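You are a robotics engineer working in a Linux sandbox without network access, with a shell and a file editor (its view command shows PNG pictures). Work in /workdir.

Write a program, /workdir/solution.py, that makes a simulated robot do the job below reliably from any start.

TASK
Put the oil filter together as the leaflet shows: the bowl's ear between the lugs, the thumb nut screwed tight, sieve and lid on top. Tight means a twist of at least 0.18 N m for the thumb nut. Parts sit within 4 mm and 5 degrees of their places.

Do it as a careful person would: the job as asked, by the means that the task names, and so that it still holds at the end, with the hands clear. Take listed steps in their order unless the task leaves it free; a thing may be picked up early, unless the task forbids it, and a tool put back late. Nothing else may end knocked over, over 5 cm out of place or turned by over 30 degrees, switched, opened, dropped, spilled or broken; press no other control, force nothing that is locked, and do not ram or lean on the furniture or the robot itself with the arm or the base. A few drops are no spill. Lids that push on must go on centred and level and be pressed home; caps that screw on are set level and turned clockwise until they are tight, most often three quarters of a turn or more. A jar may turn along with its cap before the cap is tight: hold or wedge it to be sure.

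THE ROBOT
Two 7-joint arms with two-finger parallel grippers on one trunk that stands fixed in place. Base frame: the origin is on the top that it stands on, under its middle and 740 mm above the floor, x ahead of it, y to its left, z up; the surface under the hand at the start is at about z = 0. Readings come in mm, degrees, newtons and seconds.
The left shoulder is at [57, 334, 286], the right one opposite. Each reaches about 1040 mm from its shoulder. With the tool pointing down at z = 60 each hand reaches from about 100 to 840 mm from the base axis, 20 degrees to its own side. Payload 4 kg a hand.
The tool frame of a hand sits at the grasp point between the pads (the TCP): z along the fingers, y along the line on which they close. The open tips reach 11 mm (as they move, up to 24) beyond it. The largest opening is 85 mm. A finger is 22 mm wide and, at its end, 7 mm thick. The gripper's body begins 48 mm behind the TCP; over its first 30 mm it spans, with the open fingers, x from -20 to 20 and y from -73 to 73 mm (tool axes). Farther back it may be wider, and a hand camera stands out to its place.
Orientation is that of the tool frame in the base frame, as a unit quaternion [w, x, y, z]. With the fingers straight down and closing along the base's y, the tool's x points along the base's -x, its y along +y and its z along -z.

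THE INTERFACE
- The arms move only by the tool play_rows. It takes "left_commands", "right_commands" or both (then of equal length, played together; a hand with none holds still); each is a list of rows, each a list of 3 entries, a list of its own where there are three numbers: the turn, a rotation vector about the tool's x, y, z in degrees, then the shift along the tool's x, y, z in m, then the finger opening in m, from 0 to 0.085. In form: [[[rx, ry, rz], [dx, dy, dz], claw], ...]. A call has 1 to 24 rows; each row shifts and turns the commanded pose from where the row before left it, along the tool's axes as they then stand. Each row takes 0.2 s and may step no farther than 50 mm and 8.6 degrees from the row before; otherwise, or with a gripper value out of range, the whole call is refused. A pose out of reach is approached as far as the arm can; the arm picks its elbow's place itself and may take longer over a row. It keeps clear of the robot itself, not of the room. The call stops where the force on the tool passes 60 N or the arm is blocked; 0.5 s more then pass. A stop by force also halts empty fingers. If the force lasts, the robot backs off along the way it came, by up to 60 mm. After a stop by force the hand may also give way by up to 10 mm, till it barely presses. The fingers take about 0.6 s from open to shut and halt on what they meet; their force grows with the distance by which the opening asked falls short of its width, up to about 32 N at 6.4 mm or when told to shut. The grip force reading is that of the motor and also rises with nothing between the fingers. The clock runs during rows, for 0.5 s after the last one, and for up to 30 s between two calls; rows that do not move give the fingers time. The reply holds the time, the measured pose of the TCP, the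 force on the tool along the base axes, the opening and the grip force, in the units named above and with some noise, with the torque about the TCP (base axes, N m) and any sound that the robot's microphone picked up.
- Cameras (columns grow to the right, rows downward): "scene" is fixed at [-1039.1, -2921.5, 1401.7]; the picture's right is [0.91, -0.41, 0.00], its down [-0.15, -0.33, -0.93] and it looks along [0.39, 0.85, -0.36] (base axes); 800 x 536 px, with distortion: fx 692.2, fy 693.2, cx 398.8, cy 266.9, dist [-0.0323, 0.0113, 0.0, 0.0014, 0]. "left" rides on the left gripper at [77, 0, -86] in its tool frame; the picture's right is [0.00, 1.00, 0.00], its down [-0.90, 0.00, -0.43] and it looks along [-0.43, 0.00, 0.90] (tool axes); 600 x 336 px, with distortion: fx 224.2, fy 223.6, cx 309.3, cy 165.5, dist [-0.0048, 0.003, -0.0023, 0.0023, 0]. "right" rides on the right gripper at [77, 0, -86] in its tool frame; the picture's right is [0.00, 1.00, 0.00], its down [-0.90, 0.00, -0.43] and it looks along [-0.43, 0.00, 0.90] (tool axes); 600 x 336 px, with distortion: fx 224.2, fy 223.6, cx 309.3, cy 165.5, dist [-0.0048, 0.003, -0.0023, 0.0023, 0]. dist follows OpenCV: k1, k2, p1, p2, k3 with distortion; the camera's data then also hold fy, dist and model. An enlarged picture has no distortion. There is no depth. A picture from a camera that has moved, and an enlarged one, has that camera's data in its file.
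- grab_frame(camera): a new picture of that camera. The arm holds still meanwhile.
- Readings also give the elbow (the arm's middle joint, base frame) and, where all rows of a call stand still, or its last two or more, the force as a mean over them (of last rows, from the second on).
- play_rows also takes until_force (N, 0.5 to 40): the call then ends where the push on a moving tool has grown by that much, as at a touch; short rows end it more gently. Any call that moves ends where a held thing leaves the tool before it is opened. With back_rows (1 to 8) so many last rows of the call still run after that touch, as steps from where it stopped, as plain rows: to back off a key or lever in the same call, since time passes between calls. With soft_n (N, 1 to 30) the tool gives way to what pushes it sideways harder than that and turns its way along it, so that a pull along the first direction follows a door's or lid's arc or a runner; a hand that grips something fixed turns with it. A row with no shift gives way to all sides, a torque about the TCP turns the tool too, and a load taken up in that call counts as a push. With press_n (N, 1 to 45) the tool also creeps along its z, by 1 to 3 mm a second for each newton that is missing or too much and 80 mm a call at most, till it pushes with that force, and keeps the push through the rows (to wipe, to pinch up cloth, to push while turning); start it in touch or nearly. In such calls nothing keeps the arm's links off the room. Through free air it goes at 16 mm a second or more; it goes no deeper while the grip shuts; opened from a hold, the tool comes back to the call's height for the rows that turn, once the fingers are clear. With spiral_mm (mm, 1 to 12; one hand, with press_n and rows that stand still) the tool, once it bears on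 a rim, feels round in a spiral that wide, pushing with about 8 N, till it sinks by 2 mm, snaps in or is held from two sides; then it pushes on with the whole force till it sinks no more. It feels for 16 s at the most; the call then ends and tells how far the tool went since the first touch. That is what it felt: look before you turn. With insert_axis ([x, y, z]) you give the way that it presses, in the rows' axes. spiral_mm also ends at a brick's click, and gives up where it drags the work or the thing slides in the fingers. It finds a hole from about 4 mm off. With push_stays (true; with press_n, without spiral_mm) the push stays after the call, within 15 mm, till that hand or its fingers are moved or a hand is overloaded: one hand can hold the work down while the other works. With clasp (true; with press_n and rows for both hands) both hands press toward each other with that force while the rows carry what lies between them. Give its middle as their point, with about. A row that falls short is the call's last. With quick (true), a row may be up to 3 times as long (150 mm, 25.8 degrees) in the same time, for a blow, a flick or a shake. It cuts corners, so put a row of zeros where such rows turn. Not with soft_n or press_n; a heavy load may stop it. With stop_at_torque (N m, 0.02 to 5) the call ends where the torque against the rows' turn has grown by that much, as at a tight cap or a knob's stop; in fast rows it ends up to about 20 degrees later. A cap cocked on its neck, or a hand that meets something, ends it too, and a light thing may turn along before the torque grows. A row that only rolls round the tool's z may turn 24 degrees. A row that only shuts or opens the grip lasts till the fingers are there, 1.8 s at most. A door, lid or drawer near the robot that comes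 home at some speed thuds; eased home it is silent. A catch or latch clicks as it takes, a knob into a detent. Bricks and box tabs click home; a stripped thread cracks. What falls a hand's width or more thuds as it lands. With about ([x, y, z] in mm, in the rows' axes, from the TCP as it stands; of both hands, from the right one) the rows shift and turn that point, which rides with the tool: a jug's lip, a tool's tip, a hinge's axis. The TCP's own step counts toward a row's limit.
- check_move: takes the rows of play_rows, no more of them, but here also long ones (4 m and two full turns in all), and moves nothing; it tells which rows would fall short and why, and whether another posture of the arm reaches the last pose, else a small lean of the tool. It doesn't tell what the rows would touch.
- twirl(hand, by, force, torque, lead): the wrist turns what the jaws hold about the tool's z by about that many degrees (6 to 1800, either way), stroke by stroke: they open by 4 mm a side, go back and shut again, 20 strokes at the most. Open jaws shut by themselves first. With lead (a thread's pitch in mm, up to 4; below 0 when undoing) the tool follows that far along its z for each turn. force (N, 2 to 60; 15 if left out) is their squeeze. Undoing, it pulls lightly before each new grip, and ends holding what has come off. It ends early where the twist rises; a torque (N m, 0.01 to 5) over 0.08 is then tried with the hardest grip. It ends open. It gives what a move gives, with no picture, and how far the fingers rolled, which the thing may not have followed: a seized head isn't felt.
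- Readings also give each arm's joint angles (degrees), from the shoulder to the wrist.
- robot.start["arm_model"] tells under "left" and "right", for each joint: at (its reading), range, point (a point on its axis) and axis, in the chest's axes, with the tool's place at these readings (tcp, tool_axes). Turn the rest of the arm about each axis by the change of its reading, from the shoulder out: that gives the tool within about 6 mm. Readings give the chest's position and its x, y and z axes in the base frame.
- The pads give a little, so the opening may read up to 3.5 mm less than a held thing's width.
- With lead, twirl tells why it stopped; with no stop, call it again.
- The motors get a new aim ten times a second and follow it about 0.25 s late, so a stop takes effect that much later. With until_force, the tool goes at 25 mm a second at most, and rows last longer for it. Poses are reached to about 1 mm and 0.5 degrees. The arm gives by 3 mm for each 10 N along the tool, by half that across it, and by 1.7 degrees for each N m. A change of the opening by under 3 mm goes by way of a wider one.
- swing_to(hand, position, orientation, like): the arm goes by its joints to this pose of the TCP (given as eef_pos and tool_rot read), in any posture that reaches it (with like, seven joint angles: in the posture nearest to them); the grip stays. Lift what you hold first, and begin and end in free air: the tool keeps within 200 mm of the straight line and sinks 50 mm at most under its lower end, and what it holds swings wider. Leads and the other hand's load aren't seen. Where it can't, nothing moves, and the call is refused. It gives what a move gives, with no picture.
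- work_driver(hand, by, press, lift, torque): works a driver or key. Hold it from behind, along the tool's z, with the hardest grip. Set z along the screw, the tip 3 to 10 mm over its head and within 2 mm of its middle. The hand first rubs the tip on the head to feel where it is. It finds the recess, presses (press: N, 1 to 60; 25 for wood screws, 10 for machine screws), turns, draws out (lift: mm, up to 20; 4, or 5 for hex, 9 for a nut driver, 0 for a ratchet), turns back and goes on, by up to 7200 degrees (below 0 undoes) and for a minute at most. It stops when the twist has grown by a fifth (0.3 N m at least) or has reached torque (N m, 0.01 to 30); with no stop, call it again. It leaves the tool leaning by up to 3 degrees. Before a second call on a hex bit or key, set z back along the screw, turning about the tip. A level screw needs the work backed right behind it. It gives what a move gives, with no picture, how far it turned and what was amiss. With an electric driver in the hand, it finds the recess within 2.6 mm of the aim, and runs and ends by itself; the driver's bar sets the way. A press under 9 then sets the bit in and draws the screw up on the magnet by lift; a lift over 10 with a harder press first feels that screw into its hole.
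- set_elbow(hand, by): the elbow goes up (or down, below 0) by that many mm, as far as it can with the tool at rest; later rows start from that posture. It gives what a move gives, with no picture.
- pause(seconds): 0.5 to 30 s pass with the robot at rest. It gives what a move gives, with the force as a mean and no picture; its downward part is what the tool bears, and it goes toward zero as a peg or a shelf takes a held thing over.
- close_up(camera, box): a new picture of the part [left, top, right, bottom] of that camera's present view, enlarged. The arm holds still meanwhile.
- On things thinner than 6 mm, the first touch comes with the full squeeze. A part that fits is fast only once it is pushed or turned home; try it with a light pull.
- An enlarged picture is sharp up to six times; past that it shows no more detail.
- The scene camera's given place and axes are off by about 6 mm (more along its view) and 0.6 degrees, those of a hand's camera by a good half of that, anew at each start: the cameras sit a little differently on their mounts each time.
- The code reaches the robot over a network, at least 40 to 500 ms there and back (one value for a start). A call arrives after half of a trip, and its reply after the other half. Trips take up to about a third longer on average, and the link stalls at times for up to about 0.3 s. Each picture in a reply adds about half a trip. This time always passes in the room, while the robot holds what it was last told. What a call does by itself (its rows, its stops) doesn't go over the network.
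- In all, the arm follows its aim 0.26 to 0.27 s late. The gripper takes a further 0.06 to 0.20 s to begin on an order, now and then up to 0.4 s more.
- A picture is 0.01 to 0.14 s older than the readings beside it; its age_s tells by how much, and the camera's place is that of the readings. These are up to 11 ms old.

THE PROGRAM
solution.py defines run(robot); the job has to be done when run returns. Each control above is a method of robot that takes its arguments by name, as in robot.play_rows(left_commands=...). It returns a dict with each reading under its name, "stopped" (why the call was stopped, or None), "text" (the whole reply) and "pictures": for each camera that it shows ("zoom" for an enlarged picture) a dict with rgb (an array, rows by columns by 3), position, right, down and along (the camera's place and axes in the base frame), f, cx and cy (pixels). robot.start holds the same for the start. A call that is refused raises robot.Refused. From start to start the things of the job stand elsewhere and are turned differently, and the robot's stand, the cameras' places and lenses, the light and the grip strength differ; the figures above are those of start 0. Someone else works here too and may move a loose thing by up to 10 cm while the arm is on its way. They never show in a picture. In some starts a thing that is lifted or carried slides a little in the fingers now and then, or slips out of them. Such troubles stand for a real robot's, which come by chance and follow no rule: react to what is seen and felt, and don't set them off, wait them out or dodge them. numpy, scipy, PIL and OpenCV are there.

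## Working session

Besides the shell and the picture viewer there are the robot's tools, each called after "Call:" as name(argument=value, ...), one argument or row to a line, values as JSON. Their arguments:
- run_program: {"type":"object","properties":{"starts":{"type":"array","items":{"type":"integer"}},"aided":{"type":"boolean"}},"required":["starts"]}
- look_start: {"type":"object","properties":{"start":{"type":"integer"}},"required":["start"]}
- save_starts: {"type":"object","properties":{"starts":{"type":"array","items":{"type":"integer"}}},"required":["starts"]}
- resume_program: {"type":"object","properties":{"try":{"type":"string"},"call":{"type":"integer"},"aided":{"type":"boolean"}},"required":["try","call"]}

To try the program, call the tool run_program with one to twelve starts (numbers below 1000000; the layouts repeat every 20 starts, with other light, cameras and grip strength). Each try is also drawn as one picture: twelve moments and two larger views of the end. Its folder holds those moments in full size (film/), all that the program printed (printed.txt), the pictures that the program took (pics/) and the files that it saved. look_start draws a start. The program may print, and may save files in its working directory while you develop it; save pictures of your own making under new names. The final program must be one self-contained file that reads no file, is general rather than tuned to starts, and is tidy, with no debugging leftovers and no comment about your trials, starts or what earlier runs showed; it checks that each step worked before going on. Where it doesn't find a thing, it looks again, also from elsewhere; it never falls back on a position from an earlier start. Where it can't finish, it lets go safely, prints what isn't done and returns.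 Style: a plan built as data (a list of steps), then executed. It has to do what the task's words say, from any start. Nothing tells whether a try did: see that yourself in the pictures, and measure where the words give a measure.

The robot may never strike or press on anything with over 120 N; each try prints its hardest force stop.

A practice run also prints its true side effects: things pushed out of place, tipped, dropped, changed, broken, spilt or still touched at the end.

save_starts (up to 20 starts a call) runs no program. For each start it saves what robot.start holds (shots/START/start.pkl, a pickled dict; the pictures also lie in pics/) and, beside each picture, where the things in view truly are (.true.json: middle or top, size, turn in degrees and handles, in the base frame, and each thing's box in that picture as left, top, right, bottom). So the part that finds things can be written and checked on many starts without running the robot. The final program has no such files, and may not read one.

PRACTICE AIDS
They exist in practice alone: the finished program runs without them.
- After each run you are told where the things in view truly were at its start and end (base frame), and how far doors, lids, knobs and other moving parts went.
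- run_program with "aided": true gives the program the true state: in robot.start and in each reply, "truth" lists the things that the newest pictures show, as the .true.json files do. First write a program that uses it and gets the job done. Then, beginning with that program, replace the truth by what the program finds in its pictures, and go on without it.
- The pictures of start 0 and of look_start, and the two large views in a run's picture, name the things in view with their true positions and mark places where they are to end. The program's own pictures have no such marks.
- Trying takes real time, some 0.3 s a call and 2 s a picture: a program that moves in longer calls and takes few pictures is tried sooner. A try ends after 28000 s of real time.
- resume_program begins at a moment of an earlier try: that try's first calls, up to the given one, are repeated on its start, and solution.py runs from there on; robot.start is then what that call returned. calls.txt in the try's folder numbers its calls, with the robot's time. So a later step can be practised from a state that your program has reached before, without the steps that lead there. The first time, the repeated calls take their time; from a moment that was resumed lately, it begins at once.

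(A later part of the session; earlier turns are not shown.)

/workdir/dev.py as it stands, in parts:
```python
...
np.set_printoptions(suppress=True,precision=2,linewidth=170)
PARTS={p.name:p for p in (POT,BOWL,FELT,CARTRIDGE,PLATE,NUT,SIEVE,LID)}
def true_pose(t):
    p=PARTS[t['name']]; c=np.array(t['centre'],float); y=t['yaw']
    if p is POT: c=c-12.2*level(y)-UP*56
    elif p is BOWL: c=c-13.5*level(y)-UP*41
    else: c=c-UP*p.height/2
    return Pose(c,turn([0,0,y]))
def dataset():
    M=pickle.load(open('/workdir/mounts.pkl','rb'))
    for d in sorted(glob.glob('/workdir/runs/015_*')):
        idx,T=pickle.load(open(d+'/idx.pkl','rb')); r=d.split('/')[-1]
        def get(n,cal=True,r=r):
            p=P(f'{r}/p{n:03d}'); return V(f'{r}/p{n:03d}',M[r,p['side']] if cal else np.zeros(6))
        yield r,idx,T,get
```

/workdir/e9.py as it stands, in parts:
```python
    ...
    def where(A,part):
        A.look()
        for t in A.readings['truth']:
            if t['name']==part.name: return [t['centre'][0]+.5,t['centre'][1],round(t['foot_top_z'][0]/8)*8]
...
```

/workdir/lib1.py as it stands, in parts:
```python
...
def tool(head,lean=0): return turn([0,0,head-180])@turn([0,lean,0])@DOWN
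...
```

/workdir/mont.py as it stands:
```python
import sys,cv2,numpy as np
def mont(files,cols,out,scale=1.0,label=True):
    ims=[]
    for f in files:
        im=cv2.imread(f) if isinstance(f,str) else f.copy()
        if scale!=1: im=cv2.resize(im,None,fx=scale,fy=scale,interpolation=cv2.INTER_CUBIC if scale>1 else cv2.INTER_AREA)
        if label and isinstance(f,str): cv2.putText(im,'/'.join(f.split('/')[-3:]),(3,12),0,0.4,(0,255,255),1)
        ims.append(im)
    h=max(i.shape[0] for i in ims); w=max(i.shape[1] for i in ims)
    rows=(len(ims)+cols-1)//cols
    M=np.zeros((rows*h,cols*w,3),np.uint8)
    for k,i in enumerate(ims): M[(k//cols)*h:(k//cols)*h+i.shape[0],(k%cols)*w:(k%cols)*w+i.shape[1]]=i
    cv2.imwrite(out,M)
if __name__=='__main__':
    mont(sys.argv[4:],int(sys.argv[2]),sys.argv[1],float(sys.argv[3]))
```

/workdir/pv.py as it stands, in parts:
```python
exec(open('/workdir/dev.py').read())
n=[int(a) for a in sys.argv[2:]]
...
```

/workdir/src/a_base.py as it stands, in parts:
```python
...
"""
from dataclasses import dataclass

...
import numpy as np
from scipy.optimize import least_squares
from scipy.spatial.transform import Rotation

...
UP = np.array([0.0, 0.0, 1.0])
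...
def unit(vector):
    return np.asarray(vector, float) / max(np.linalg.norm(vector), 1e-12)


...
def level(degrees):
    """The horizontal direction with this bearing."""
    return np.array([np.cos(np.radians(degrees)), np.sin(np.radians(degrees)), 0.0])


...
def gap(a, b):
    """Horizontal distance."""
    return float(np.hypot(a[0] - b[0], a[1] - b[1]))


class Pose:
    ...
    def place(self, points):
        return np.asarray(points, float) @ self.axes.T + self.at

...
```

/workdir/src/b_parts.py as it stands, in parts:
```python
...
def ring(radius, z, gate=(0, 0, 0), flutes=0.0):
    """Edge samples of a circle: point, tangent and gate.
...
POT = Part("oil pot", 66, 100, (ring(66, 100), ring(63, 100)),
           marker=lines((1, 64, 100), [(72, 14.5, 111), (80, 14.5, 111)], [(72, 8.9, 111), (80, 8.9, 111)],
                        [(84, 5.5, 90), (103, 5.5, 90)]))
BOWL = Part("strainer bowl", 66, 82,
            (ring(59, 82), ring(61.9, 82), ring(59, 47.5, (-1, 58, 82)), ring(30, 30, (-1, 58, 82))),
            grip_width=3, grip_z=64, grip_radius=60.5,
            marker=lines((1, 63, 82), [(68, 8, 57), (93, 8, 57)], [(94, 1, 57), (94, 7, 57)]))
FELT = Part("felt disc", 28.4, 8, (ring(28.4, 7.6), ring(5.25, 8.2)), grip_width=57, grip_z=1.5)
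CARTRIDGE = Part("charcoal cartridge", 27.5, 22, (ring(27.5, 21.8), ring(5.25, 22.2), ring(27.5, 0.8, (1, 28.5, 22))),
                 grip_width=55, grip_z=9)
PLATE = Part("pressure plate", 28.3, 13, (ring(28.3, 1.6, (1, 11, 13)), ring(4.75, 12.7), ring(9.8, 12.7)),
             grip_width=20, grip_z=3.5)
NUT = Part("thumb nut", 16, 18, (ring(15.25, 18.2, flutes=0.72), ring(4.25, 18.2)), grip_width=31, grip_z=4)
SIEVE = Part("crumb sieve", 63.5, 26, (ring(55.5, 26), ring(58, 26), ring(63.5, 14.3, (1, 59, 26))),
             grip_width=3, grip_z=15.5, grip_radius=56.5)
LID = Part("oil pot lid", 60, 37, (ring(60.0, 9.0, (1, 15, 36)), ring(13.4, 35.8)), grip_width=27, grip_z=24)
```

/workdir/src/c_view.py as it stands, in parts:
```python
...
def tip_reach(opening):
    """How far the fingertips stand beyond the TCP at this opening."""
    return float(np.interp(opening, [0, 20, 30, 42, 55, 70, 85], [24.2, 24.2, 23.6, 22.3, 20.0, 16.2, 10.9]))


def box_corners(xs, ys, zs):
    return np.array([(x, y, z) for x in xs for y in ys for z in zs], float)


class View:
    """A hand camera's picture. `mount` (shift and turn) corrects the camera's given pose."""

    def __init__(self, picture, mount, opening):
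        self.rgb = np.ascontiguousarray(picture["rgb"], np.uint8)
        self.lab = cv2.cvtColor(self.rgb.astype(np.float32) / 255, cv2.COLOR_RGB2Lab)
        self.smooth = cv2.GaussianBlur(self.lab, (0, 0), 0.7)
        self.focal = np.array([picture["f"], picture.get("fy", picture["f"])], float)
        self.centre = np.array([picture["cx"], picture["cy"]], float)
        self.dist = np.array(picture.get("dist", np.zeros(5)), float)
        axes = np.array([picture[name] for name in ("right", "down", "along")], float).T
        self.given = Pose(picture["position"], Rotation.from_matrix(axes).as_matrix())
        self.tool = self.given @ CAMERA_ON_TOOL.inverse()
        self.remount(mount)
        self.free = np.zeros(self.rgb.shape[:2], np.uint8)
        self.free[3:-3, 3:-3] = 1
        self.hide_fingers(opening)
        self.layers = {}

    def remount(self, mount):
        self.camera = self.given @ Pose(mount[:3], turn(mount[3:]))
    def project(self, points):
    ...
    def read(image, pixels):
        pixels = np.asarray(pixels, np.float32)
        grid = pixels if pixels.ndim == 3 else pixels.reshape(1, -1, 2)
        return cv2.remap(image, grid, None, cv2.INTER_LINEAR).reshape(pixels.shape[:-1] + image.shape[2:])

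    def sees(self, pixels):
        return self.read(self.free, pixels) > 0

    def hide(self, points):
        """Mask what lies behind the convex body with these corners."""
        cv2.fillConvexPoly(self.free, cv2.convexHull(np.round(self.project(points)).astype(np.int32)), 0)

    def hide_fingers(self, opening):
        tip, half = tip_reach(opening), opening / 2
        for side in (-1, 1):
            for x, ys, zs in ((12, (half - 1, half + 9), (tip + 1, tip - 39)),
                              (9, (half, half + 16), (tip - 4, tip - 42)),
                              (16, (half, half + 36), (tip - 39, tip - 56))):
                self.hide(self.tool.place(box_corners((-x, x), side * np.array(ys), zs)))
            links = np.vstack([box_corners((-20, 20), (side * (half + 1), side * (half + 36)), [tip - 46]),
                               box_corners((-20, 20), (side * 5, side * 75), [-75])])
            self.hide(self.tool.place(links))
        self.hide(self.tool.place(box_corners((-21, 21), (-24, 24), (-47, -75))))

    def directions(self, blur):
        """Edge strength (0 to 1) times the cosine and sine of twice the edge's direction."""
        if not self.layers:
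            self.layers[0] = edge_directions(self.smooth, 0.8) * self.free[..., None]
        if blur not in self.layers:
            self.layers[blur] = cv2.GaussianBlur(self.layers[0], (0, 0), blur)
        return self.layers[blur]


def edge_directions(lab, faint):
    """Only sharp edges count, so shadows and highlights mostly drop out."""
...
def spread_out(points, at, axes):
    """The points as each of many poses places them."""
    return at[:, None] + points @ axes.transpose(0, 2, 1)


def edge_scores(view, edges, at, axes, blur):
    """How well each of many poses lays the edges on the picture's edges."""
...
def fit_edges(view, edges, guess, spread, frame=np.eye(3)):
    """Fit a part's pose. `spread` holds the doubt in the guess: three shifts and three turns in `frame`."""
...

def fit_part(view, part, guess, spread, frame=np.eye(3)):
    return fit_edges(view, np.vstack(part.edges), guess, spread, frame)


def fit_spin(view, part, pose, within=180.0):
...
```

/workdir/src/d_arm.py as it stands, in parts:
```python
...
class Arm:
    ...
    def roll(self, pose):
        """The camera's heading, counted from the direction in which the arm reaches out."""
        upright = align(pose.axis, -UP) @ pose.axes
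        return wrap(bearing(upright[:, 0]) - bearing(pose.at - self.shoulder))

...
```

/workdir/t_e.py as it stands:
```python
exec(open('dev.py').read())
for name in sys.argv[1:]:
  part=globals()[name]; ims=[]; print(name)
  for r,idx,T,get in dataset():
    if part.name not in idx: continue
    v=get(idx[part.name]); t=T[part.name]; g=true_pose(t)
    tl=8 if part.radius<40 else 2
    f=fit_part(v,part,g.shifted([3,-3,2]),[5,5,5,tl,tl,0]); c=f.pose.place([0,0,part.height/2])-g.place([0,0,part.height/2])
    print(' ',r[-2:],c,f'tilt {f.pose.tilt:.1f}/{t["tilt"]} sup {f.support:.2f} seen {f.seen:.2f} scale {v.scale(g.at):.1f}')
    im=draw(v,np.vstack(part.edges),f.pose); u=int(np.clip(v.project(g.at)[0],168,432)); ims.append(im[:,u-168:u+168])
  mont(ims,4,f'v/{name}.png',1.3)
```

View /workdir/v/a.png

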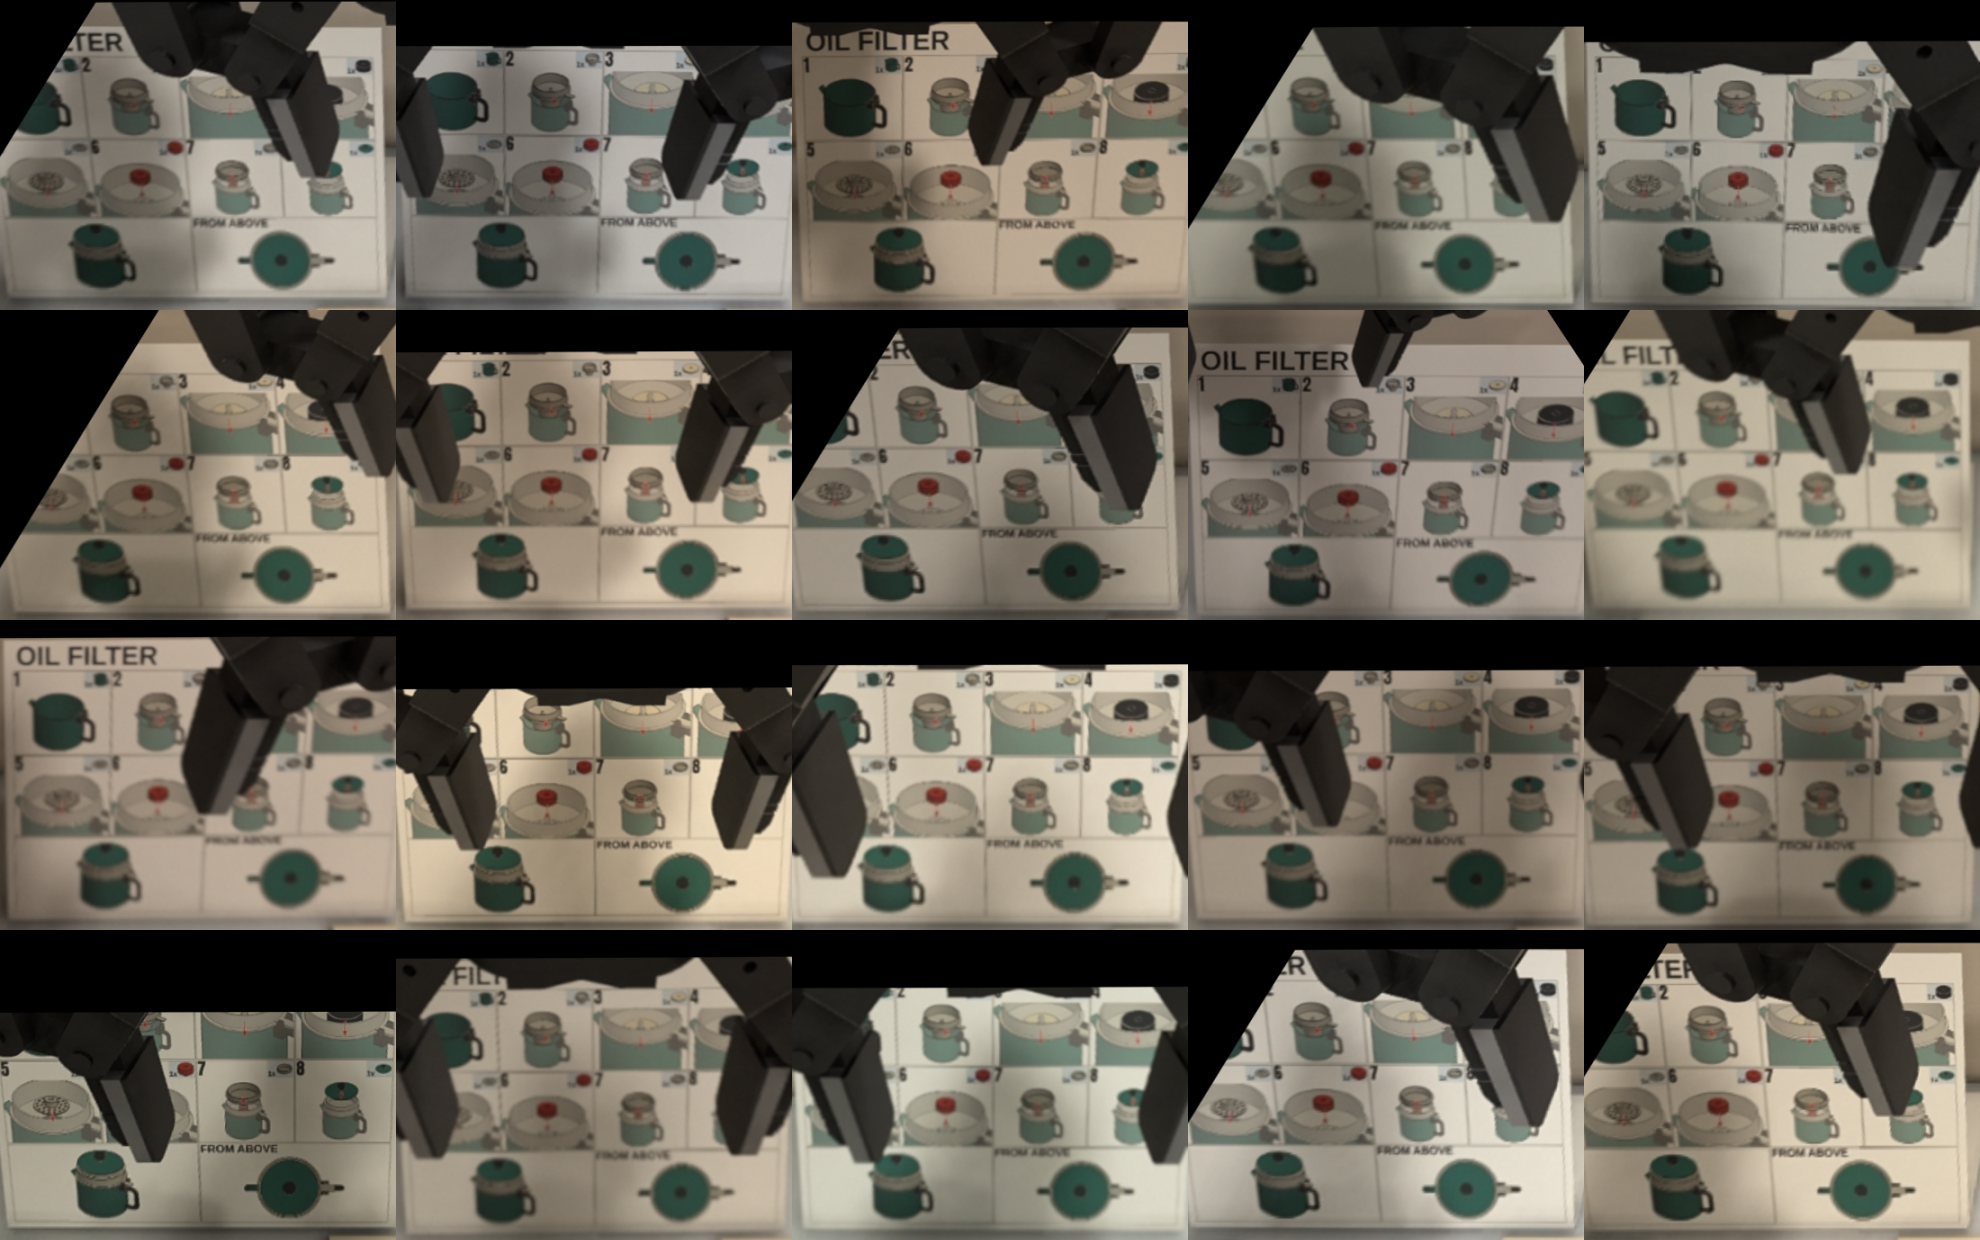

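```bash
cd /workdir; cat > t_col.py <<'E'
exec(open('dev.py').read())
FACE={POT:(45,100),BOWL:(45,82),FELT:(17,8),CARTRIDGE:(17,22),PLATE:(22,2),NUT:(10,18),SIEVE:(35,26),LID:(40,15)}
S={}
acc=0;cnt=0
for r,idx,T,get in dataset():
    vs=[get(n) for n in idx['survey']]
    c=T['oil filter leaflet']['centre']; u,w=np.meshgrid(np.arange(230,-230,-.5),np.arange(345,-20,-.5))
    G=np.stack([c[0]-96+w*np.sin(np.radians(35.9)),c[1]+u,w*np.cos(np.radians(35.9))],-1)
    for v in vs[:2]:
        px=v.project(G); m=v.sees(px); acc=acc+v.read(v.rgb,px)*1.0*m[...,None]; cnt=cnt+m
    for part,(rr,z) in FACE.items():
        g=true_pose(T[part.name]); pts=g.place(ring(rr,z)[:,:3])
        for v in vs+([get(idx[part.name])] if part.name in idx else []):
            px=v.project(pts)
            if v.sees(px).mean()<0.95: continue
            lab=v.read(v.smooth,px); med=np.median(v.smooth[v.free>0],0)
            S.setdefault(part.name,[]).append([*np.median(lab,0),np.median(lab[:,0])/med[0],*(np.median(lab,0)[1:]-med[1:]),np.abs(np.diff(lab[:,0])).mean()/lab[:,0].mean()])
for k,s in S.items(): s=np.array(s); print(k,len(s),'\n  min',s.min(0),'\n  med',np.median(s,0),'\n  max',s.max(0))
cv2.imwrite('v/a.png',np.uint8(acc/np.maximum(cnt,1)[...,None])[...,::-1])
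E
python3 t_col.py
```

```text
oil pot 32 
  min [ 14.05 -18.46  -4.54   0.25 -19.32  -9.88   0.03] 
  med [ 21.4  -13.21   0.32   0.42 -13.41  -4.98   0.05] 
  max [32.14 -9.7   3.64  0.54 -9.44 -0.76  0.08]
strainer bowl 26 
  min [17.38 -0.33  3.09  0.35 -0.09 -2.13  0.05] 
  med [24.32  0.42  5.84  0.48  0.74  0.56  0.09] 
  max [30.56  2.85  9.82  0.62  1.72  2.87  0.18]
felt disc 34 
  min [46.28 -4.77  2.23  1.06 -1.93 -7.95  0.  ] 
  med [77.22 -0.9  10.93  1.32 -0.95  6.72  0.  ] 
  max [85.77  2.31 21.24  1.74  0.27  8.67  0.01]
charcoal cartridge 38 
  min [ 11.08  -1.32  -2.67   0.23  -1.34 -17.44   0.02] 
  med [19.79  0.2   2.16  0.33  0.02 -3.77  0.03] 
  max [64.7   1.52  5.5   1.46  2.43  1.39  0.08]
pressure plate 30 
  min [37.41 -2.06 -1.66  0.63 -1.13 -7.34  0.02] 
  med [52.03  0.52  6.37  0.88  0.72  0.51  0.12] 
  max [89.09  3.42 12.06  1.51  1.61  5.08  0.75]
thumb nut 37 
  min [29.03 21.64 10.95  0.58 21.33 -1.7   0.  ] 
  med [48.09 38.96 25.04  0.8  38.33 15.88  0.  ] 
  max [67.16 50.27 37.    1.12 48.72 24.2   0.02]
crumb sieve 32 
  min [17.38 -0.52  2.36  0.34 -0.77 -2.82  0.03] 
  med [30.55  0.78  6.11  0.62  0.74  0.55  0.05] 
  max [61.29  3.2  11.45  1.31  2.24  2.89  0.2 ]
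oil pot lid 44 
  min [ 31.48 -20.67  -5.96   0.64 -21.5  -17.18   0.  ] 
  med [ 46.18 -16.56   0.93   0.81 -16.8   -4.69   0.01] 
  max [ 59.29 -12.36   7.05   1.12 -12.67  -2.18   0.03]
```

View /workdir/v/a.png

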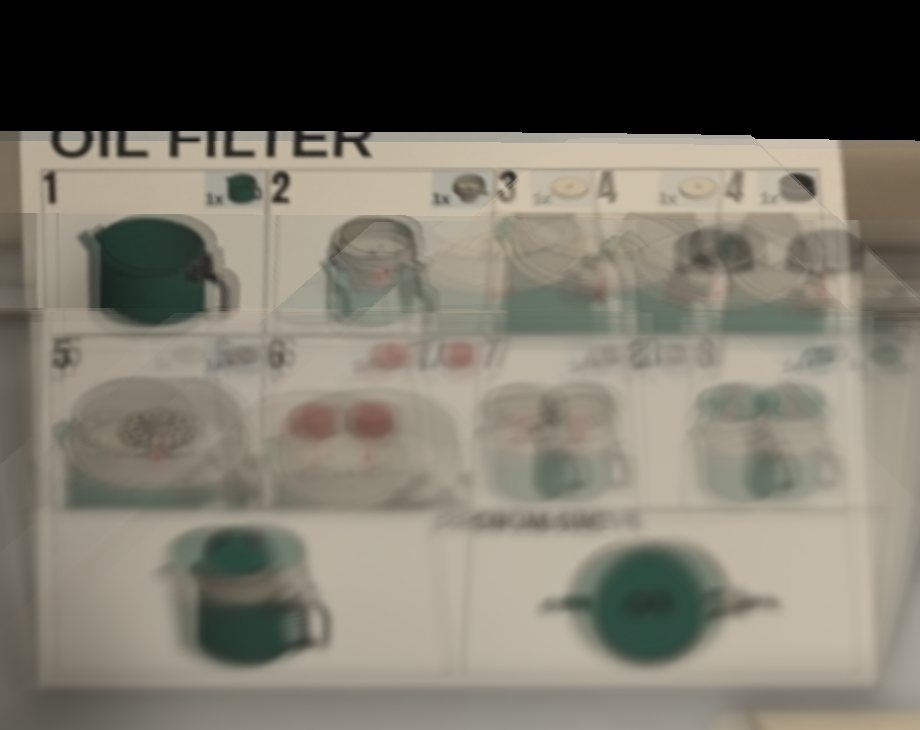

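```bash
cd /workdir; cat > t_lf2.py <<'E'
exec(open('dev.py').read())
D=[(T['oil filter leaflet'],[get(n) for n in idx['survey'][:2]]) for r,idx,T,get in dataset()]
print([(t['size'],t['centre']) for t,_ in D][:4])
def rect(v,c,lean,foot,u,w):
    G=np.stack([c[0]+foot+w*np.sin(np.radians(lean)),c[1]+u,w*np.cos(np.radians(lean))],-1); px=v.project(G); return v.read(v.lab,px),v.sees(px)
u,w=np.meshgrid(np.arange(200,-200,-2.),np.arange(200,5,-2.)); res=[]
for lean in np.arange(20,45,1.):
  for foot in np.arange(-104,-88,1.):
    e=[]
    for t,vs in D[:6]:
        (a,m),(b,n)=[rect(v,t['centre'],lean,foot,u,w) for v in vs]; k=m&n; e.append(np.corrcoef(a[...,0][k],b[...,0][k])[0,1])
    res.append((np.mean(e),lean,foot))
print(sorted(res)[-3:]); _,lean,foot=max(res)
u,w=np.meshgrid(np.arange(230,-230,-.5),np.arange(345,-20,-.5)); acc=0;cnt=0
for t,vs in D:
    for v in vs: a,m=rect(v,t['centre'],lean,foot,u,w); acc=acc+a[...,0]*m; cnt=cnt+m
ims=[cv2.cvtColor(np.uint8(acc/np.maximum(cnt,1)*3),cv2.COLOR_GRAY2BGR)]
cs=[]
for r,idx,T,get in dataset():
    v=get(idx[CARTRIDGE.name]); p=v.project(true_pose(T[CARTRIDGE.name]).at+UP*11); x=int(np.clip(p[0],115,485)); y=int(np.clip(p[1],115,220)); cs.append(v.rgb[y-115:y+115,x-115:x+115,::-1].copy())
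mont(cs,4,'v/b.png'); mont(ims+[cv2.imread('v/b.png')],2,'v/a.png')
E
python3 t_lf2.py
```

```text
[([420.0, 193.0, 265.0], [630.0, 234.0, 133.0]), ([420.0, 193.0, 265.0], [630.0, 234.0, 133.0]), ([420.0, 193.0, 265.0], [630.0, 234.0, 133.0]), ([420.0, 193.0, 265.0], [580.0, 184.0, 133.0])]
[(np.float64(0.9541593418355987), np.float64(31.0), np.float64(-102.0)), (np.float64(0.9583355472253577), np.float64(30.0), np.float64(-99.0)), (np.float64(0.9696808874402104), np.float64(30.0), np.float64(-100.0))]
```

View /workdir/v/a.png

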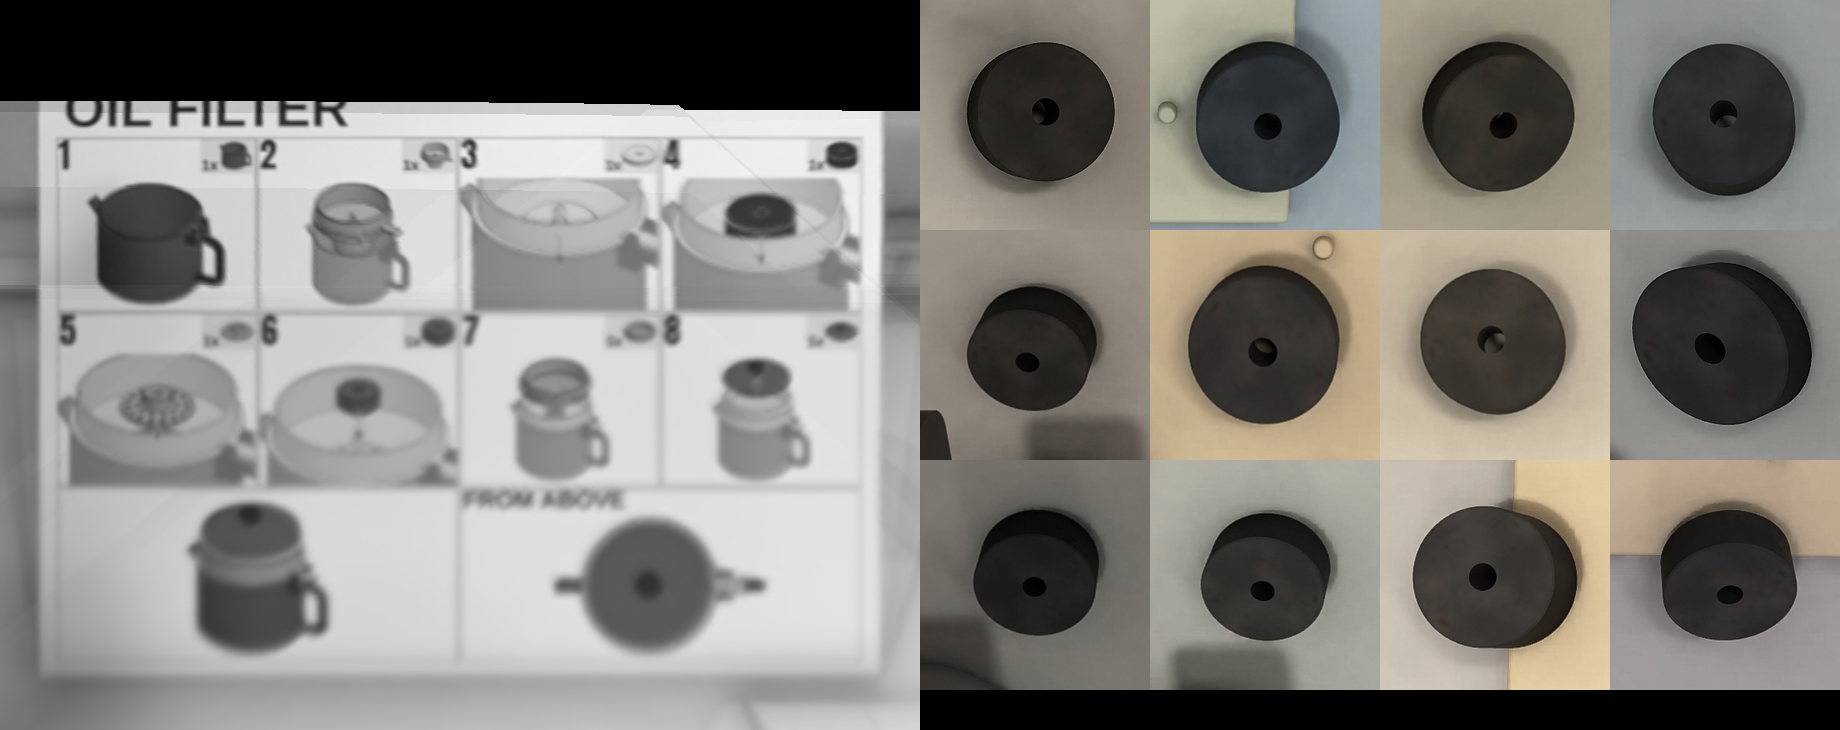

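```bash
cd /workdir; cat > src/b_parts.py <<'E'
# --------------------------------------------------------------------- parts

def ring(radius, z, gate=(0, 0, 0), flutes=0.0, count=None):
    """Edge samples of a circle: point, tangent and gate.

    A gate (side, radius, z) hides a sample unless its line of sight passes
    inside (side -1) or outside (side 1) that circle.
    """
    count = count or int(np.clip(2 * radius, 24, 96))
    angle = np.linspace(0, 2 * np.pi, count, endpoint=False)
    reach = radius + flutes * np.cos(12 * angle)
    points = np.stack([reach * np.cos(angle), reach * np.sin(angle), np.full(count, z)], 1)
    along = np.roll(points, -1, 0) - np.roll(points, 1, 0)
    return np.hstack([points, along / np.linalg.norm(along, axis=1)[:, None], np.tile(gate, (count, 1))])


def holes(count, distance, radius, z, gate):
    """Edge samples of a circle of holes."""
    hole = ring(radius, z, gate, count=6)
    return np.vstack([hole + np.r_[distance * level(360 * k / count), np.zeros(6)] for k in range(count)])


def lines(gate, *segments, step=1.0):
    """Edge samples of straight segments and of their mirror images in y."""
    rows = []
    for start, end in np.array(segments, float):
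        count = int(np.linalg.norm(end - start) / step) + 1
        for mirror in ([1, 1, 1], [1, -1, 1]):
            rows.append(np.hstack([np.linspace(start, end, count) * mirror,
                                   np.tile(unit(end - start) * mirror, (count, 1)), np.tile(gate, (count, 1))]))
    return np.vstack(rows)


@dataclass(frozen=True)
class Paint:
    """Bounds on a surface's look, beside the rest of the picture."""
    shade: tuple = (0, 9)
    redness: tuple = (-6, 6)
    grain: tuple = (0, 9)


@dataclass(frozen=True, eq=False)
class Part:
    name: str
    radius: float
    height: float
    edges: tuple              # what shows from above, the outline first
    face: tuple               # radius and height at which the paint shows
    paint: Paint = Paint()
    period: float = 0.0       # the turn after which the edges repeat; 0 if they are all round
    marker: object = None     # edges of the ear or handle, which tell how it is turned
    horns: tuple = ()         # what stands out along x: (x, radius, top)
    grip_width: float = 0.0   # what the fingers close on
    grip_z: float = 0.0       # height of the fingertips over the underside
    grip_radius: float = 0.0  # above 0: held by its wall, this far from the axis


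TEAL = Paint(redness=(-60, -6))
POT = Part("oil pot", 66, 100, (ring(66, 100), ring(63, 100)), (48, 100), TEAL,
           marker=lines((1, 64, 100), [(72, 14.5, 111), (80, 14.5, 111)], [(72, 8.9, 111), (80, 8.9, 111)],
                        [(84, 5.5, 90), (103, 5.5, 90)]),
           horns=((74, 17, 112), (100, 14, 97), (-79, 14, 105)))
BOWL = Part("strainer bowl", 66, 82,
            (ring(61.9, 82), ring(59, 82), ring(59, 47.5, (-1, 58, 82)), ring(30, 30, (-1, 58, 82))), (48, 82),
            marker=lines((1, 63, 82), [(68, 8, 57), (93, 8, 57)], [(94, 1, 57), (94, 7, 57)]),
            horns=((72, 11, 58), (86, 11, 58)), grip_width=3, grip_z=64, grip_radius=60.5)
FELT = Part("felt disc", 28.4, 8, (ring(28.4, 7.6), ring(5.25, 8.2)), (18, 8), Paint(shade=(0.7, 9), grain=(0, 0.04)),
            grip_width=56, grip_z=1.5)
CARTRIDGE = Part("charcoal cartridge", 27.5, 22,
                 (ring(27.4, 21.9), ring(5.25, 22.2), ring(27.4, 0.8, (1, 28.5, 22))), (18, 22), Paint(shade=(0, 0.6)),
                 grip_width=54, grip_z=7)
PLATE = Part("pressure plate", 28.3, 13,
             (ring(28.3, 1.6, (1, 11, 13)), ring(4.75, 12.7), ring(9.8, 12.7), holes(16, 23, 2.15, 2, (1, 11, 13))),
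             (23, 2), Paint(shade=(0.35, 9), grain=(0.02, 9)), period=22.5, grip_width=20, grip_z=3.5)
NUT = Part("thumb nut", 16, 18, (ring(15.25, 18.2, flutes=0.72, count=72), ring(4.25, 18.2)), (10, 18),
           Paint(redness=(14, 99)), period=30, grip_width=31, grip_z=4)
SIEVE = Part("crumb sieve", 63.5, 26,
             (ring(54.8, 26), ring(63.45, 14.5, (1, 58.5, 26)), ring(57.5, 26), ring(54.9, 2.2, (-1, 54, 26))),
             (35, 26), grip_width=3, grip_z=15.5, grip_radius=56.2)
LID = Part("oil pot lid", 60, 37, (ring(60, 9, (1, 15, 36)), ring(13.4, 35.8)), (42, 15), TEAL,
           grip_width=27, grip_z=24)
PARTS = (POT, LID, BOWL, SIEVE, NUT, CARTRIDGE, PLATE, FELT)  # the plainest to see first

# The leaflet leans back on its stand. Its frame lies at the middle of its foot, with x toward its back.
LEAFLET_HALF_WIDTH, LEAFLET_DEPTH, LEAFLET_HEIGHT, LEAFLET_SLOPE = 210.0, 196.0, 265.0, np.sqrt(3)
LEAFLET_EDGES = lines((0, 0, 0), [(4, 0, 6.5), (4, 210, 6.5)], [(4, 210, 6.5), (130, 210, 225)],
                      [(51, 0, 88), (51, 200, 88)], [(95, 0, 164), (95, 200, 164)], [(8, 0, 13), (130, 0, 225)],
                      [(51, 100.5, 88), (130, 100.5, 225)], step=10)


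E
python3 - <<'E'
s=open('/workdir/src/c_view.py').read()
a=s.index('def box_corners'); b=s.index('class View')
s=s[:a]+'''def box_corners(xs, ys, zs):
    return np.array([(x, y, z) for x in xs for y in ys for z in zs], float)


def finger_boxes(opening):
    """Both fingers' pads, backs and knuckles, as bounds along the tool's axes."""
    tip, half = tip_reach(opening), opening / 2
    return [((-x, x), (side * half, side * (half + thickness)), (tip - start, tip - end))
            for side in (-1, 1) for x, thickness, start, end in ((11, 7.5, 0, 39), (8, 14.5, 5, 42), (15, 34, 41, 56))]


'''+s[b:]
a=s.index('    def hide_fingers'); b=s.index('    def directions')
s=s[:a]+'''    def hide_part(self, part, pose):
        self.hide(pose.place(np.vstack([ring(part.radius + 1, z)[:, :3] for z in (0, part.height)])))

    def hide_fingers(self, opening):
        for box in finger_boxes(opening):
            self.hide(self.tool.place(box_corners(*[(min(span) - 1.5, max(span) + 1.5) for span in box])))
        for side in (-1, 1):
            knuckle = box_corners((-20, 20), side * (opening / 2 + np.array([1, 36])), [tip_reach(opening) - 46])
            self.hide(self.tool.place(np.vstack([knuckle, box_corners((-20, 20), (side * 5, side * 75), [-75])])))
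        self.hide(self.tool.place(box_corners((-21, 21), (-24, 24), (-47, -75))))

'''+s[b:]
s=s.replace('''        self.layers = {}

    def remount''','''        self.typical = np.median(self.lab[self.free > 0], axis=0)
        self.layers = {}

    def remount''')
s=s.replace('''        cv2.fillConvexPoly(self.free, cv2.convexHull(np.round(self.project(points)).astype(np.int32)), 0)
''','''        cv2.fillConvexPoly(self.free, cv2.convexHull(np.round(self.project(points)).astype(np.int32)), 0)
        self.layers = {}
''')
s=s.replace('''        self.typical = np.median(self.lab[self.free > 0], axis=0)
        self.layers = {}
''','''        self.typical = np.median(self.lab[self.free > 0], axis=0)
''')
s=s.replace('''        if not self.layers:
            self.layers[0] = edge_directions(self.smooth, 0.8) * self.free[..., None]
        if blur not in self.layers:
            self.layers[blur] = cv2.GaussianBlur(self.layers[0], (0, 0), blur)
''','''        if blur not in self.layers:
            self.layers[blur] = cv2.GaussianBlur(self.sharp * self.free[..., None], (0, 0), blur)
''')
s=s.replace('''        self.focal = np.array''','''        self.sharp = edge_directions(self.smooth, 0.8)
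        self.focal = np.array''')
s=s.replace('''def fit_part(view, part, guess, spread, frame=np.eye(3)):
    return fit_edges(view, np.vstack(part.edges), guess, spread, frame)
''','''def fit_part(view, part, guess, spread, frame=np.eye(3)):
    """`spread` holds three shifts and two tilts."""
    return fit_edges(view, np.vstack(part.edges), guess, [*spread, part.period / 2], frame)
''')
s=s.rstrip('\n')+'''


def painted_as(view, part, at, axes):
    """Which of many poses lie on the part's paint."""
    pixels = view.project(spread_out(ring(*part.face, count=14)[:, :3], at, axes))
    lab, free = view.read(view.smooth, pixels), view.sees(pixels)
    share = free / np.maximum(free.sum(1, keepdims=True), 1)
    light, red = (lab[..., 0] * share).sum(1), (lab[..., 1] * share).sum(1)
    grain = (np.abs(lab[..., 0] - light[:, None]) * share).sum(1) / (light + 1)
    looks = (light / view.typical[0], red - view.typical[1], grain)
    return (free.mean(1) > 0.45) & np.all([(low <= look) & (look <= high)
                                          for look, (low, high) in zip(looks, astuple(part.paint))], axis=0)


def table_grid(step, z):
    return np.mgrid[30:760:step, -560:800:step, z:z + 1].reshape(3, -1).T.astype(float)


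def likely_places(view, part, z=4.0):
    """Places where the part may stand in this picture, with their scores, the best first."""
    step = 2.0 if part is NUT else 3.0
    edges = np.vstack([edge[::len(edge) // count] for edge, count in zip(part.edges, (28, 8))])
    blur = max(round(2 * 0.7 * step * view.focal[0] / (view.camera.at[2] - part.height)) / 2, 1.0)
    grid = table_grid(step, z)
    grid = grid[view.sees(view.project(grid + UP * part.face[1]))]
    places, scores = [], []
    for at in np.array_split(grid, len(grid) // 8000 + 1):
        at = at[painted_as(view, part, at, np.eye(3)[None])] if len(at) else at
        if len(at):
            places.append(at)
            scores.append(edge_scores(view, edges, at, np.eye(3)[None], blur) * (blur + 0.5))
    found = []
    if places:
        places, scores = np.vstack(places), np.concatenate(scores)
        while len(found) < 3 and scores.max() > 0:
            best = np.argmax(scores)
            found.append((Pose(places[best]), scores[best]))
            scores = np.where(np.linalg.norm(places - places[best], axis=1) < part.radius, 0, scores)
    return found


def fit_leaflet(views):
    """The leaflet's pose and its score."""
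    def best_of(at, spins, blur):
        axes = Rotation.from_rotvec(np.outer(spins, UP), degrees=True).as_matrix()
        scores = sum(edge_scores(view, LEAFLET_EDGES, at, axes, blur) for view in views)
        return Pose(at[np.argmax(scores)], axes[np.argmax(scores)]), scores.max()

    grid = table_grid(8.0, 0.0)
    rough = max((best_of(grid, np.full(len(grid), spin), 2.5) for spin in range(-15, 16, 5)), key=lambda fit: fit[1])[0]
    steps = np.random.default_rng(0).normal(size=(3000, 4)) * [5, 5, 0, 2]
    return best_of(rough.at + steps[:, :3], rough.spin + steps[:, 3], 1.0)


'''
s=s.replace('''        grid = pixels if pixels.ndim == 3 else pixels.reshape(1, -1, 2)
        return cv2.remap(image, grid, None, cv2.INTER_LINEAR).reshape(pixels.shape[:-1] + image.shape[2:])
''','''        count = pixels.size // 2
        grid = np.resize(pixels, (count // 1024 + 1, min(count, 1024), 2))
        values = cv2.remap(image, grid, None, cv2.INTER_LINEAR).reshape((-1,) + image.shape[2:])
        return values[:count].reshape(pixels.shape[:-1] + image.shape[2:])
''')
open('/workdir/src/c_view.py','w').write(s)
s=open('/workdir/src/a_base.py').read()
s=s.replace('from dataclasses import dataclass','from dataclasses import astuple, dataclass').replace('from scipy.optimize import least_squares\n','')
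open('/workdir/src/a_base.py','w').write(s)
s=open('/workdir/dev.py').read()
s=s.replace("PARTS={p.name:p for p in (POT,BOWL,FELT,CARTRIDGE,PLATE,NUT,SIEVE,LID)}","BYNAME={p.name:p for p in PARTS}").replace("PARTS[t['name']]","BYNAME[t['name']]")
open('/workdir/dev.py','w').write(s)
E
sed -i 's/\[5,5,5,tl,tl,0\]/[5,5,5,tl,tl]/' t_e.py; python3 t_e.py PLATE NUT SIEVE
cat > t_f.py <<'E'
exec(open('dev.py').read())
R={p.name:([],[]) for p in PARTS}
for r,idx,T,get in dataset():
    vs=[get(n,False) for n in idx['survey']]; t0=time.time()
    lf,s=fit_leaflet(vs[:2]); c=T['oil filter leaflet']['centre']; print(r,'leaflet',lf.at-[c[0]-100,c[1],0],round(lf.spin,1),round(s,2),round(time.time()-t0,1),end=' | ')
    for v in vs: v.hide(lf.place(np.vstack([box_corners((0,),(-212,212),(0,)),box_corners((153,),(-212,212),(265,))])))
    for part in PARTS:
        g=true_pose(T[part.name]); best=0; worst=0
        for v in vs:
            for k,(pose,s) in enumerate(likely_places(v,part)):
                if gap(pose.at,g.at)<14: best=max(best,s if k==0 else -s) if best>=0 else best
                else: worst=max(worst,s)
        for v in vs: v.hide_part(part,g)
        R[part.name][0].append(best); R[part.name][1].append(worst)
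    print(round(time.time()-t0,1))
for k,(a,b) in R.items(): print(k,'\n  true ',np.array(a),'\n  false',np.array(b))
E
python3 t_f.py
```

```text
PLATE
  21 [ 0.87 -1.85 -2.16] tilt 0.3/0 sup 0.93 seen 1.00 scale 2.6
  22 [ 0.15  0.4  -1.3 ] tilt 0.3/0 sup 0.90 seen 1.00 scale 2.5
  24 [ 0.08  0.37 -3.36] tilt 8.8/9 sup 0.99 seen 1.00 scale 2.5
  25 [-2.55 -1.06 -1.26] tilt 0.8/0 sup 0.91 seen 0.94 scale 2.4
  26 [-1.1   0.24 -0.91] tilt 12.1/13 sup 0.88 seen 1.00 scale 2.4
  28 [ 0.05 -0.47 -2.65] tilt 0.4/0 sup 0.90 seen 1.00 scale 2.6
  29 [ 0.76 -0.33  0.81] tilt 0.9/0 sup 0.82 seen 0.49 scale 2.2
  31 [-0.73 -0.05 -4.17] tilt 0.2/0 sup 0.98 seen 1.00 scale 2.4
  32 [ 1.48 -1.6  -3.61] tilt 0.1/0 sup 0.98 seen 1.00 scale 2.5
  34 [ 0.3 -0.3  1.3] tilt 12.8/13 sup 0.89 seen 1.00 scale 2.5
  37 [-0.89  0.53 -0.97] tilt 0.1/0 sup 0.91 seen 1.00 scale 2.5
  38 [ 0.76 -1.02 -3.66] tilt 0.1/0 sup 0.96 seen 1.00 scale 2.4
NUT
  21 [ 0.55 -1.68  1.39] tilt 0.1/0 sup 0.91 seen 1.00 scale 2.5
  22 [-1.41 -0.32  1.45] tilt 0.4/0 sup 0.87 seen 1.00 scale 2.5
  24 [-0.67 -0.19  0.99] tilt 0.7/0 sup 0.89 seen 1.00 scale 2.5
  25 [-1.93  0.18  2.32] tilt 1.3/0 sup 0.89 seen 1.00 scale 2.5
  26 [-1.23  0.58  1.7 ] tilt 0.4/0 sup 0.88 seen 1.00 scale 2.4
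  28 [-0.25  0.01  2.26] tilt 4.8/0 sup 0.84 seen 1.00 scale 2.5
  29 [1.   0.42 2.62] tilt 1.0/0 sup 0.84 seen 1.00 scale 2.5
  31 [ 0.99 -0.5  -2.24] tilt 3.2/0 sup 0.85 seen 1.00 scale 2.5
  32 [0.46 0.8  3.16] tilt 0.5/0 sup 0.84 seen 1.00 scale 2.5
  34 [-0.48 -0.86  2.28] tilt 0.7/0 sup 0.89 seen 1.00 scale 2.5
  37 [-1.29 -0.12  1.2 ] tilt 0.2/0 sup 0.90 seen 1.00 scale 2.5
  38 [-0.25 -0.65 -2.1 ] tilt 3.3/0 sup 0.84 seen 1.00 scale 2.5
SIEVE
  21 [ 1.58 -1.11 -0.62] tilt 0.3/0 sup 0.90 seen 0.88 scale 1.8
  22 [ 0.02 -0.63  0.08] tilt 0.0/0 sup 0.92 seen 0.88 scale 1.8
  24 [-0.75  0.77 -0.41] tilt 0.1/0 sup 0.86 seen 0.85 scale 1.9
  25 [-0.7   0.02  0.53] tilt 0.4/0 sup 0.78 seen 0.92 scale 1.8
  26 [-0.49  0.88  0.64] tilt 0.3/0 sup 0.92 seen 0.80 scale 1.8
  28 [-0.12  0.41  0.07] tilt 0.4/0 sup 0.88 seen 0.62 scale 1.8
  29 [ 1.42 -0.07 -1.63] tilt 0.4/0 sup 0.89 seen 0.67 scale 1.8
  31 [ 1.72  0.3  -0.47] tilt 0.5/0 sup 0.69 seen 1.00 scale 1.9
  32 [1.91 0.26 0.18] tilt 0.1/0 sup 0.81 seen 0.94 scale 1.9
  34 [ 2.03 -0.32 -1.06] tilt 0.5/0 sup 0.84 seen 0.91 scale 1.9
  37 [ 0.42 -0.71 -0.98] tilt 0.3/0 sup 0.89 seen 0.87 scale 1.8
  38 [ 0.63 -0.6   0.52] tilt 0.4/0 sup 0.80 seen 1.00 scale 1.9
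Still running in the background as job /tmp/bash_jobs.1000/7d797b1e0580 (pid 2815).
```

```bash
tail -n 36 /tmp/bash_jobs.1000/7d797b1e0580/stdout; cat /tmp/bash_jobs.1000/7d797b1e0580/stderr
```

```text
015_start21 leaflet [1.8  1.85 0.  ] -0.3 0.43 44.3 | 52.0
015_start22 leaflet [-1.04  0.61  0.  ] 0.2 0.57 39.5 | 47.4
015_start24 leaflet [-0.01  4.02  0.  ] -0.0 0.55 44.8 | 54.2
015_start25 leaflet [-2.69  0.3   0.  ] 0.1 0.5 47.8 | 55.5
015_start26 leaflet [-1.34 -0.45  0.  ] -0.3 0.52 46.8 | 55.8
015_start28 leaflet [-1.5   0.16  0.  ] 0.9 0.51 41.9 | 50.3
015_start29 leaflet [2.43 4.52 0.  ] -0.1 0.54 48.0 | 55.5
015_start31 leaflet [ 8.03 -0.93  0.  ] -0.1 0.43 48.4 | 56.2
015_start32 leaflet [-3.23  1.42  0.  ] -0.3 0.47 37.9 | 45.1
015_start34 leaflet [0.49 0.94 0.  ] -0.1 0.5 43.6 | 51.8
015_start37 leaflet [ 0.2  -3.77  0.  ] -0.4 0.37 54.5 | 64.9
015_start38 leaflet [2.94 2.51 0.  ] -0.9 0.42 84.2 | 95.0
oil pot 
  true  [0.47 0.57 0.64 0.52 0.55 0.55 0.58 0.52 0.59 0.61 0.61 0.45] 
  false [0.45 0.26 0.28 0.24 0.28 0.27 0.26 0.28 0.3  0.28 0.29 0.17]
oil pot lid 
  true  [0.66 0.66 0.71 0.66 0.69 0.72 0.76 0.68 0.72 0.67 0.69 0.77] 
  false [0.05 0.05 0.12 0.04 0.13 0.08 0.08 0.12 0.08 0.06 0.15 0.05]
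strainer bowl 
  true  [0.63 0.73 0.78 0.59 0.74 0.72 0.62 0.78 0.7  0.68 0.71 0.75] 
  false [0.28 0.31 0.31 0.33 0.28 0.32 0.28 0.44 0.31 0.27 0.34 0.4 ]
crumb sieve 
  true  [0.54 0.5  0.55 0.51 0.54 0.56 0.5  0.56 0.56 0.52 0.6  0.55] 
  false [0.17 0.17 0.17 0.36 0.19 0.27 0.22 0.2  0.19 0.24 0.18 0.18]
thumb nut 
  true  [0.55 0.6  0.6  0.58 0.6  0.62 0.62 0.55 0.58 0.61 0.59 0.57] 
  false [0.23 0.18 0.25 0.22 0.21 0.19 0.24 0.24 0.   0.22 0.21 0.1 ]
charcoal cartridge 
  true  [0.64 0.57 0.65 0.66 0.58 0.68 0.69 0.71 0.62 0.58 0.7  0.57] 
  false [0.25 0.35 0.24 0.21 0.22 0.23 0.17 0.22 0.32 0.28 0.2  0.29]
pressure plate 
  true  [0.6  0.6  0.44 0.43 0.49 0.62 0.51 0.31 0.49 0.51 0.64 0.33] 
  false [0.51 0.49 0.37 0.33 0.42 0.39 0.44 0.47 0.52 0.39 0.42 0.46]
felt disc 
  true  [0.49 0.49 0.64 0.63 0.52 0.34 0.61 0.46 0.5  0.61 0.64 0.58] 
  false [0.18 0.21 0.2  0.18 0.19 0.19 0.18 0.18 0.18 0.19 0.2  0.19]
```

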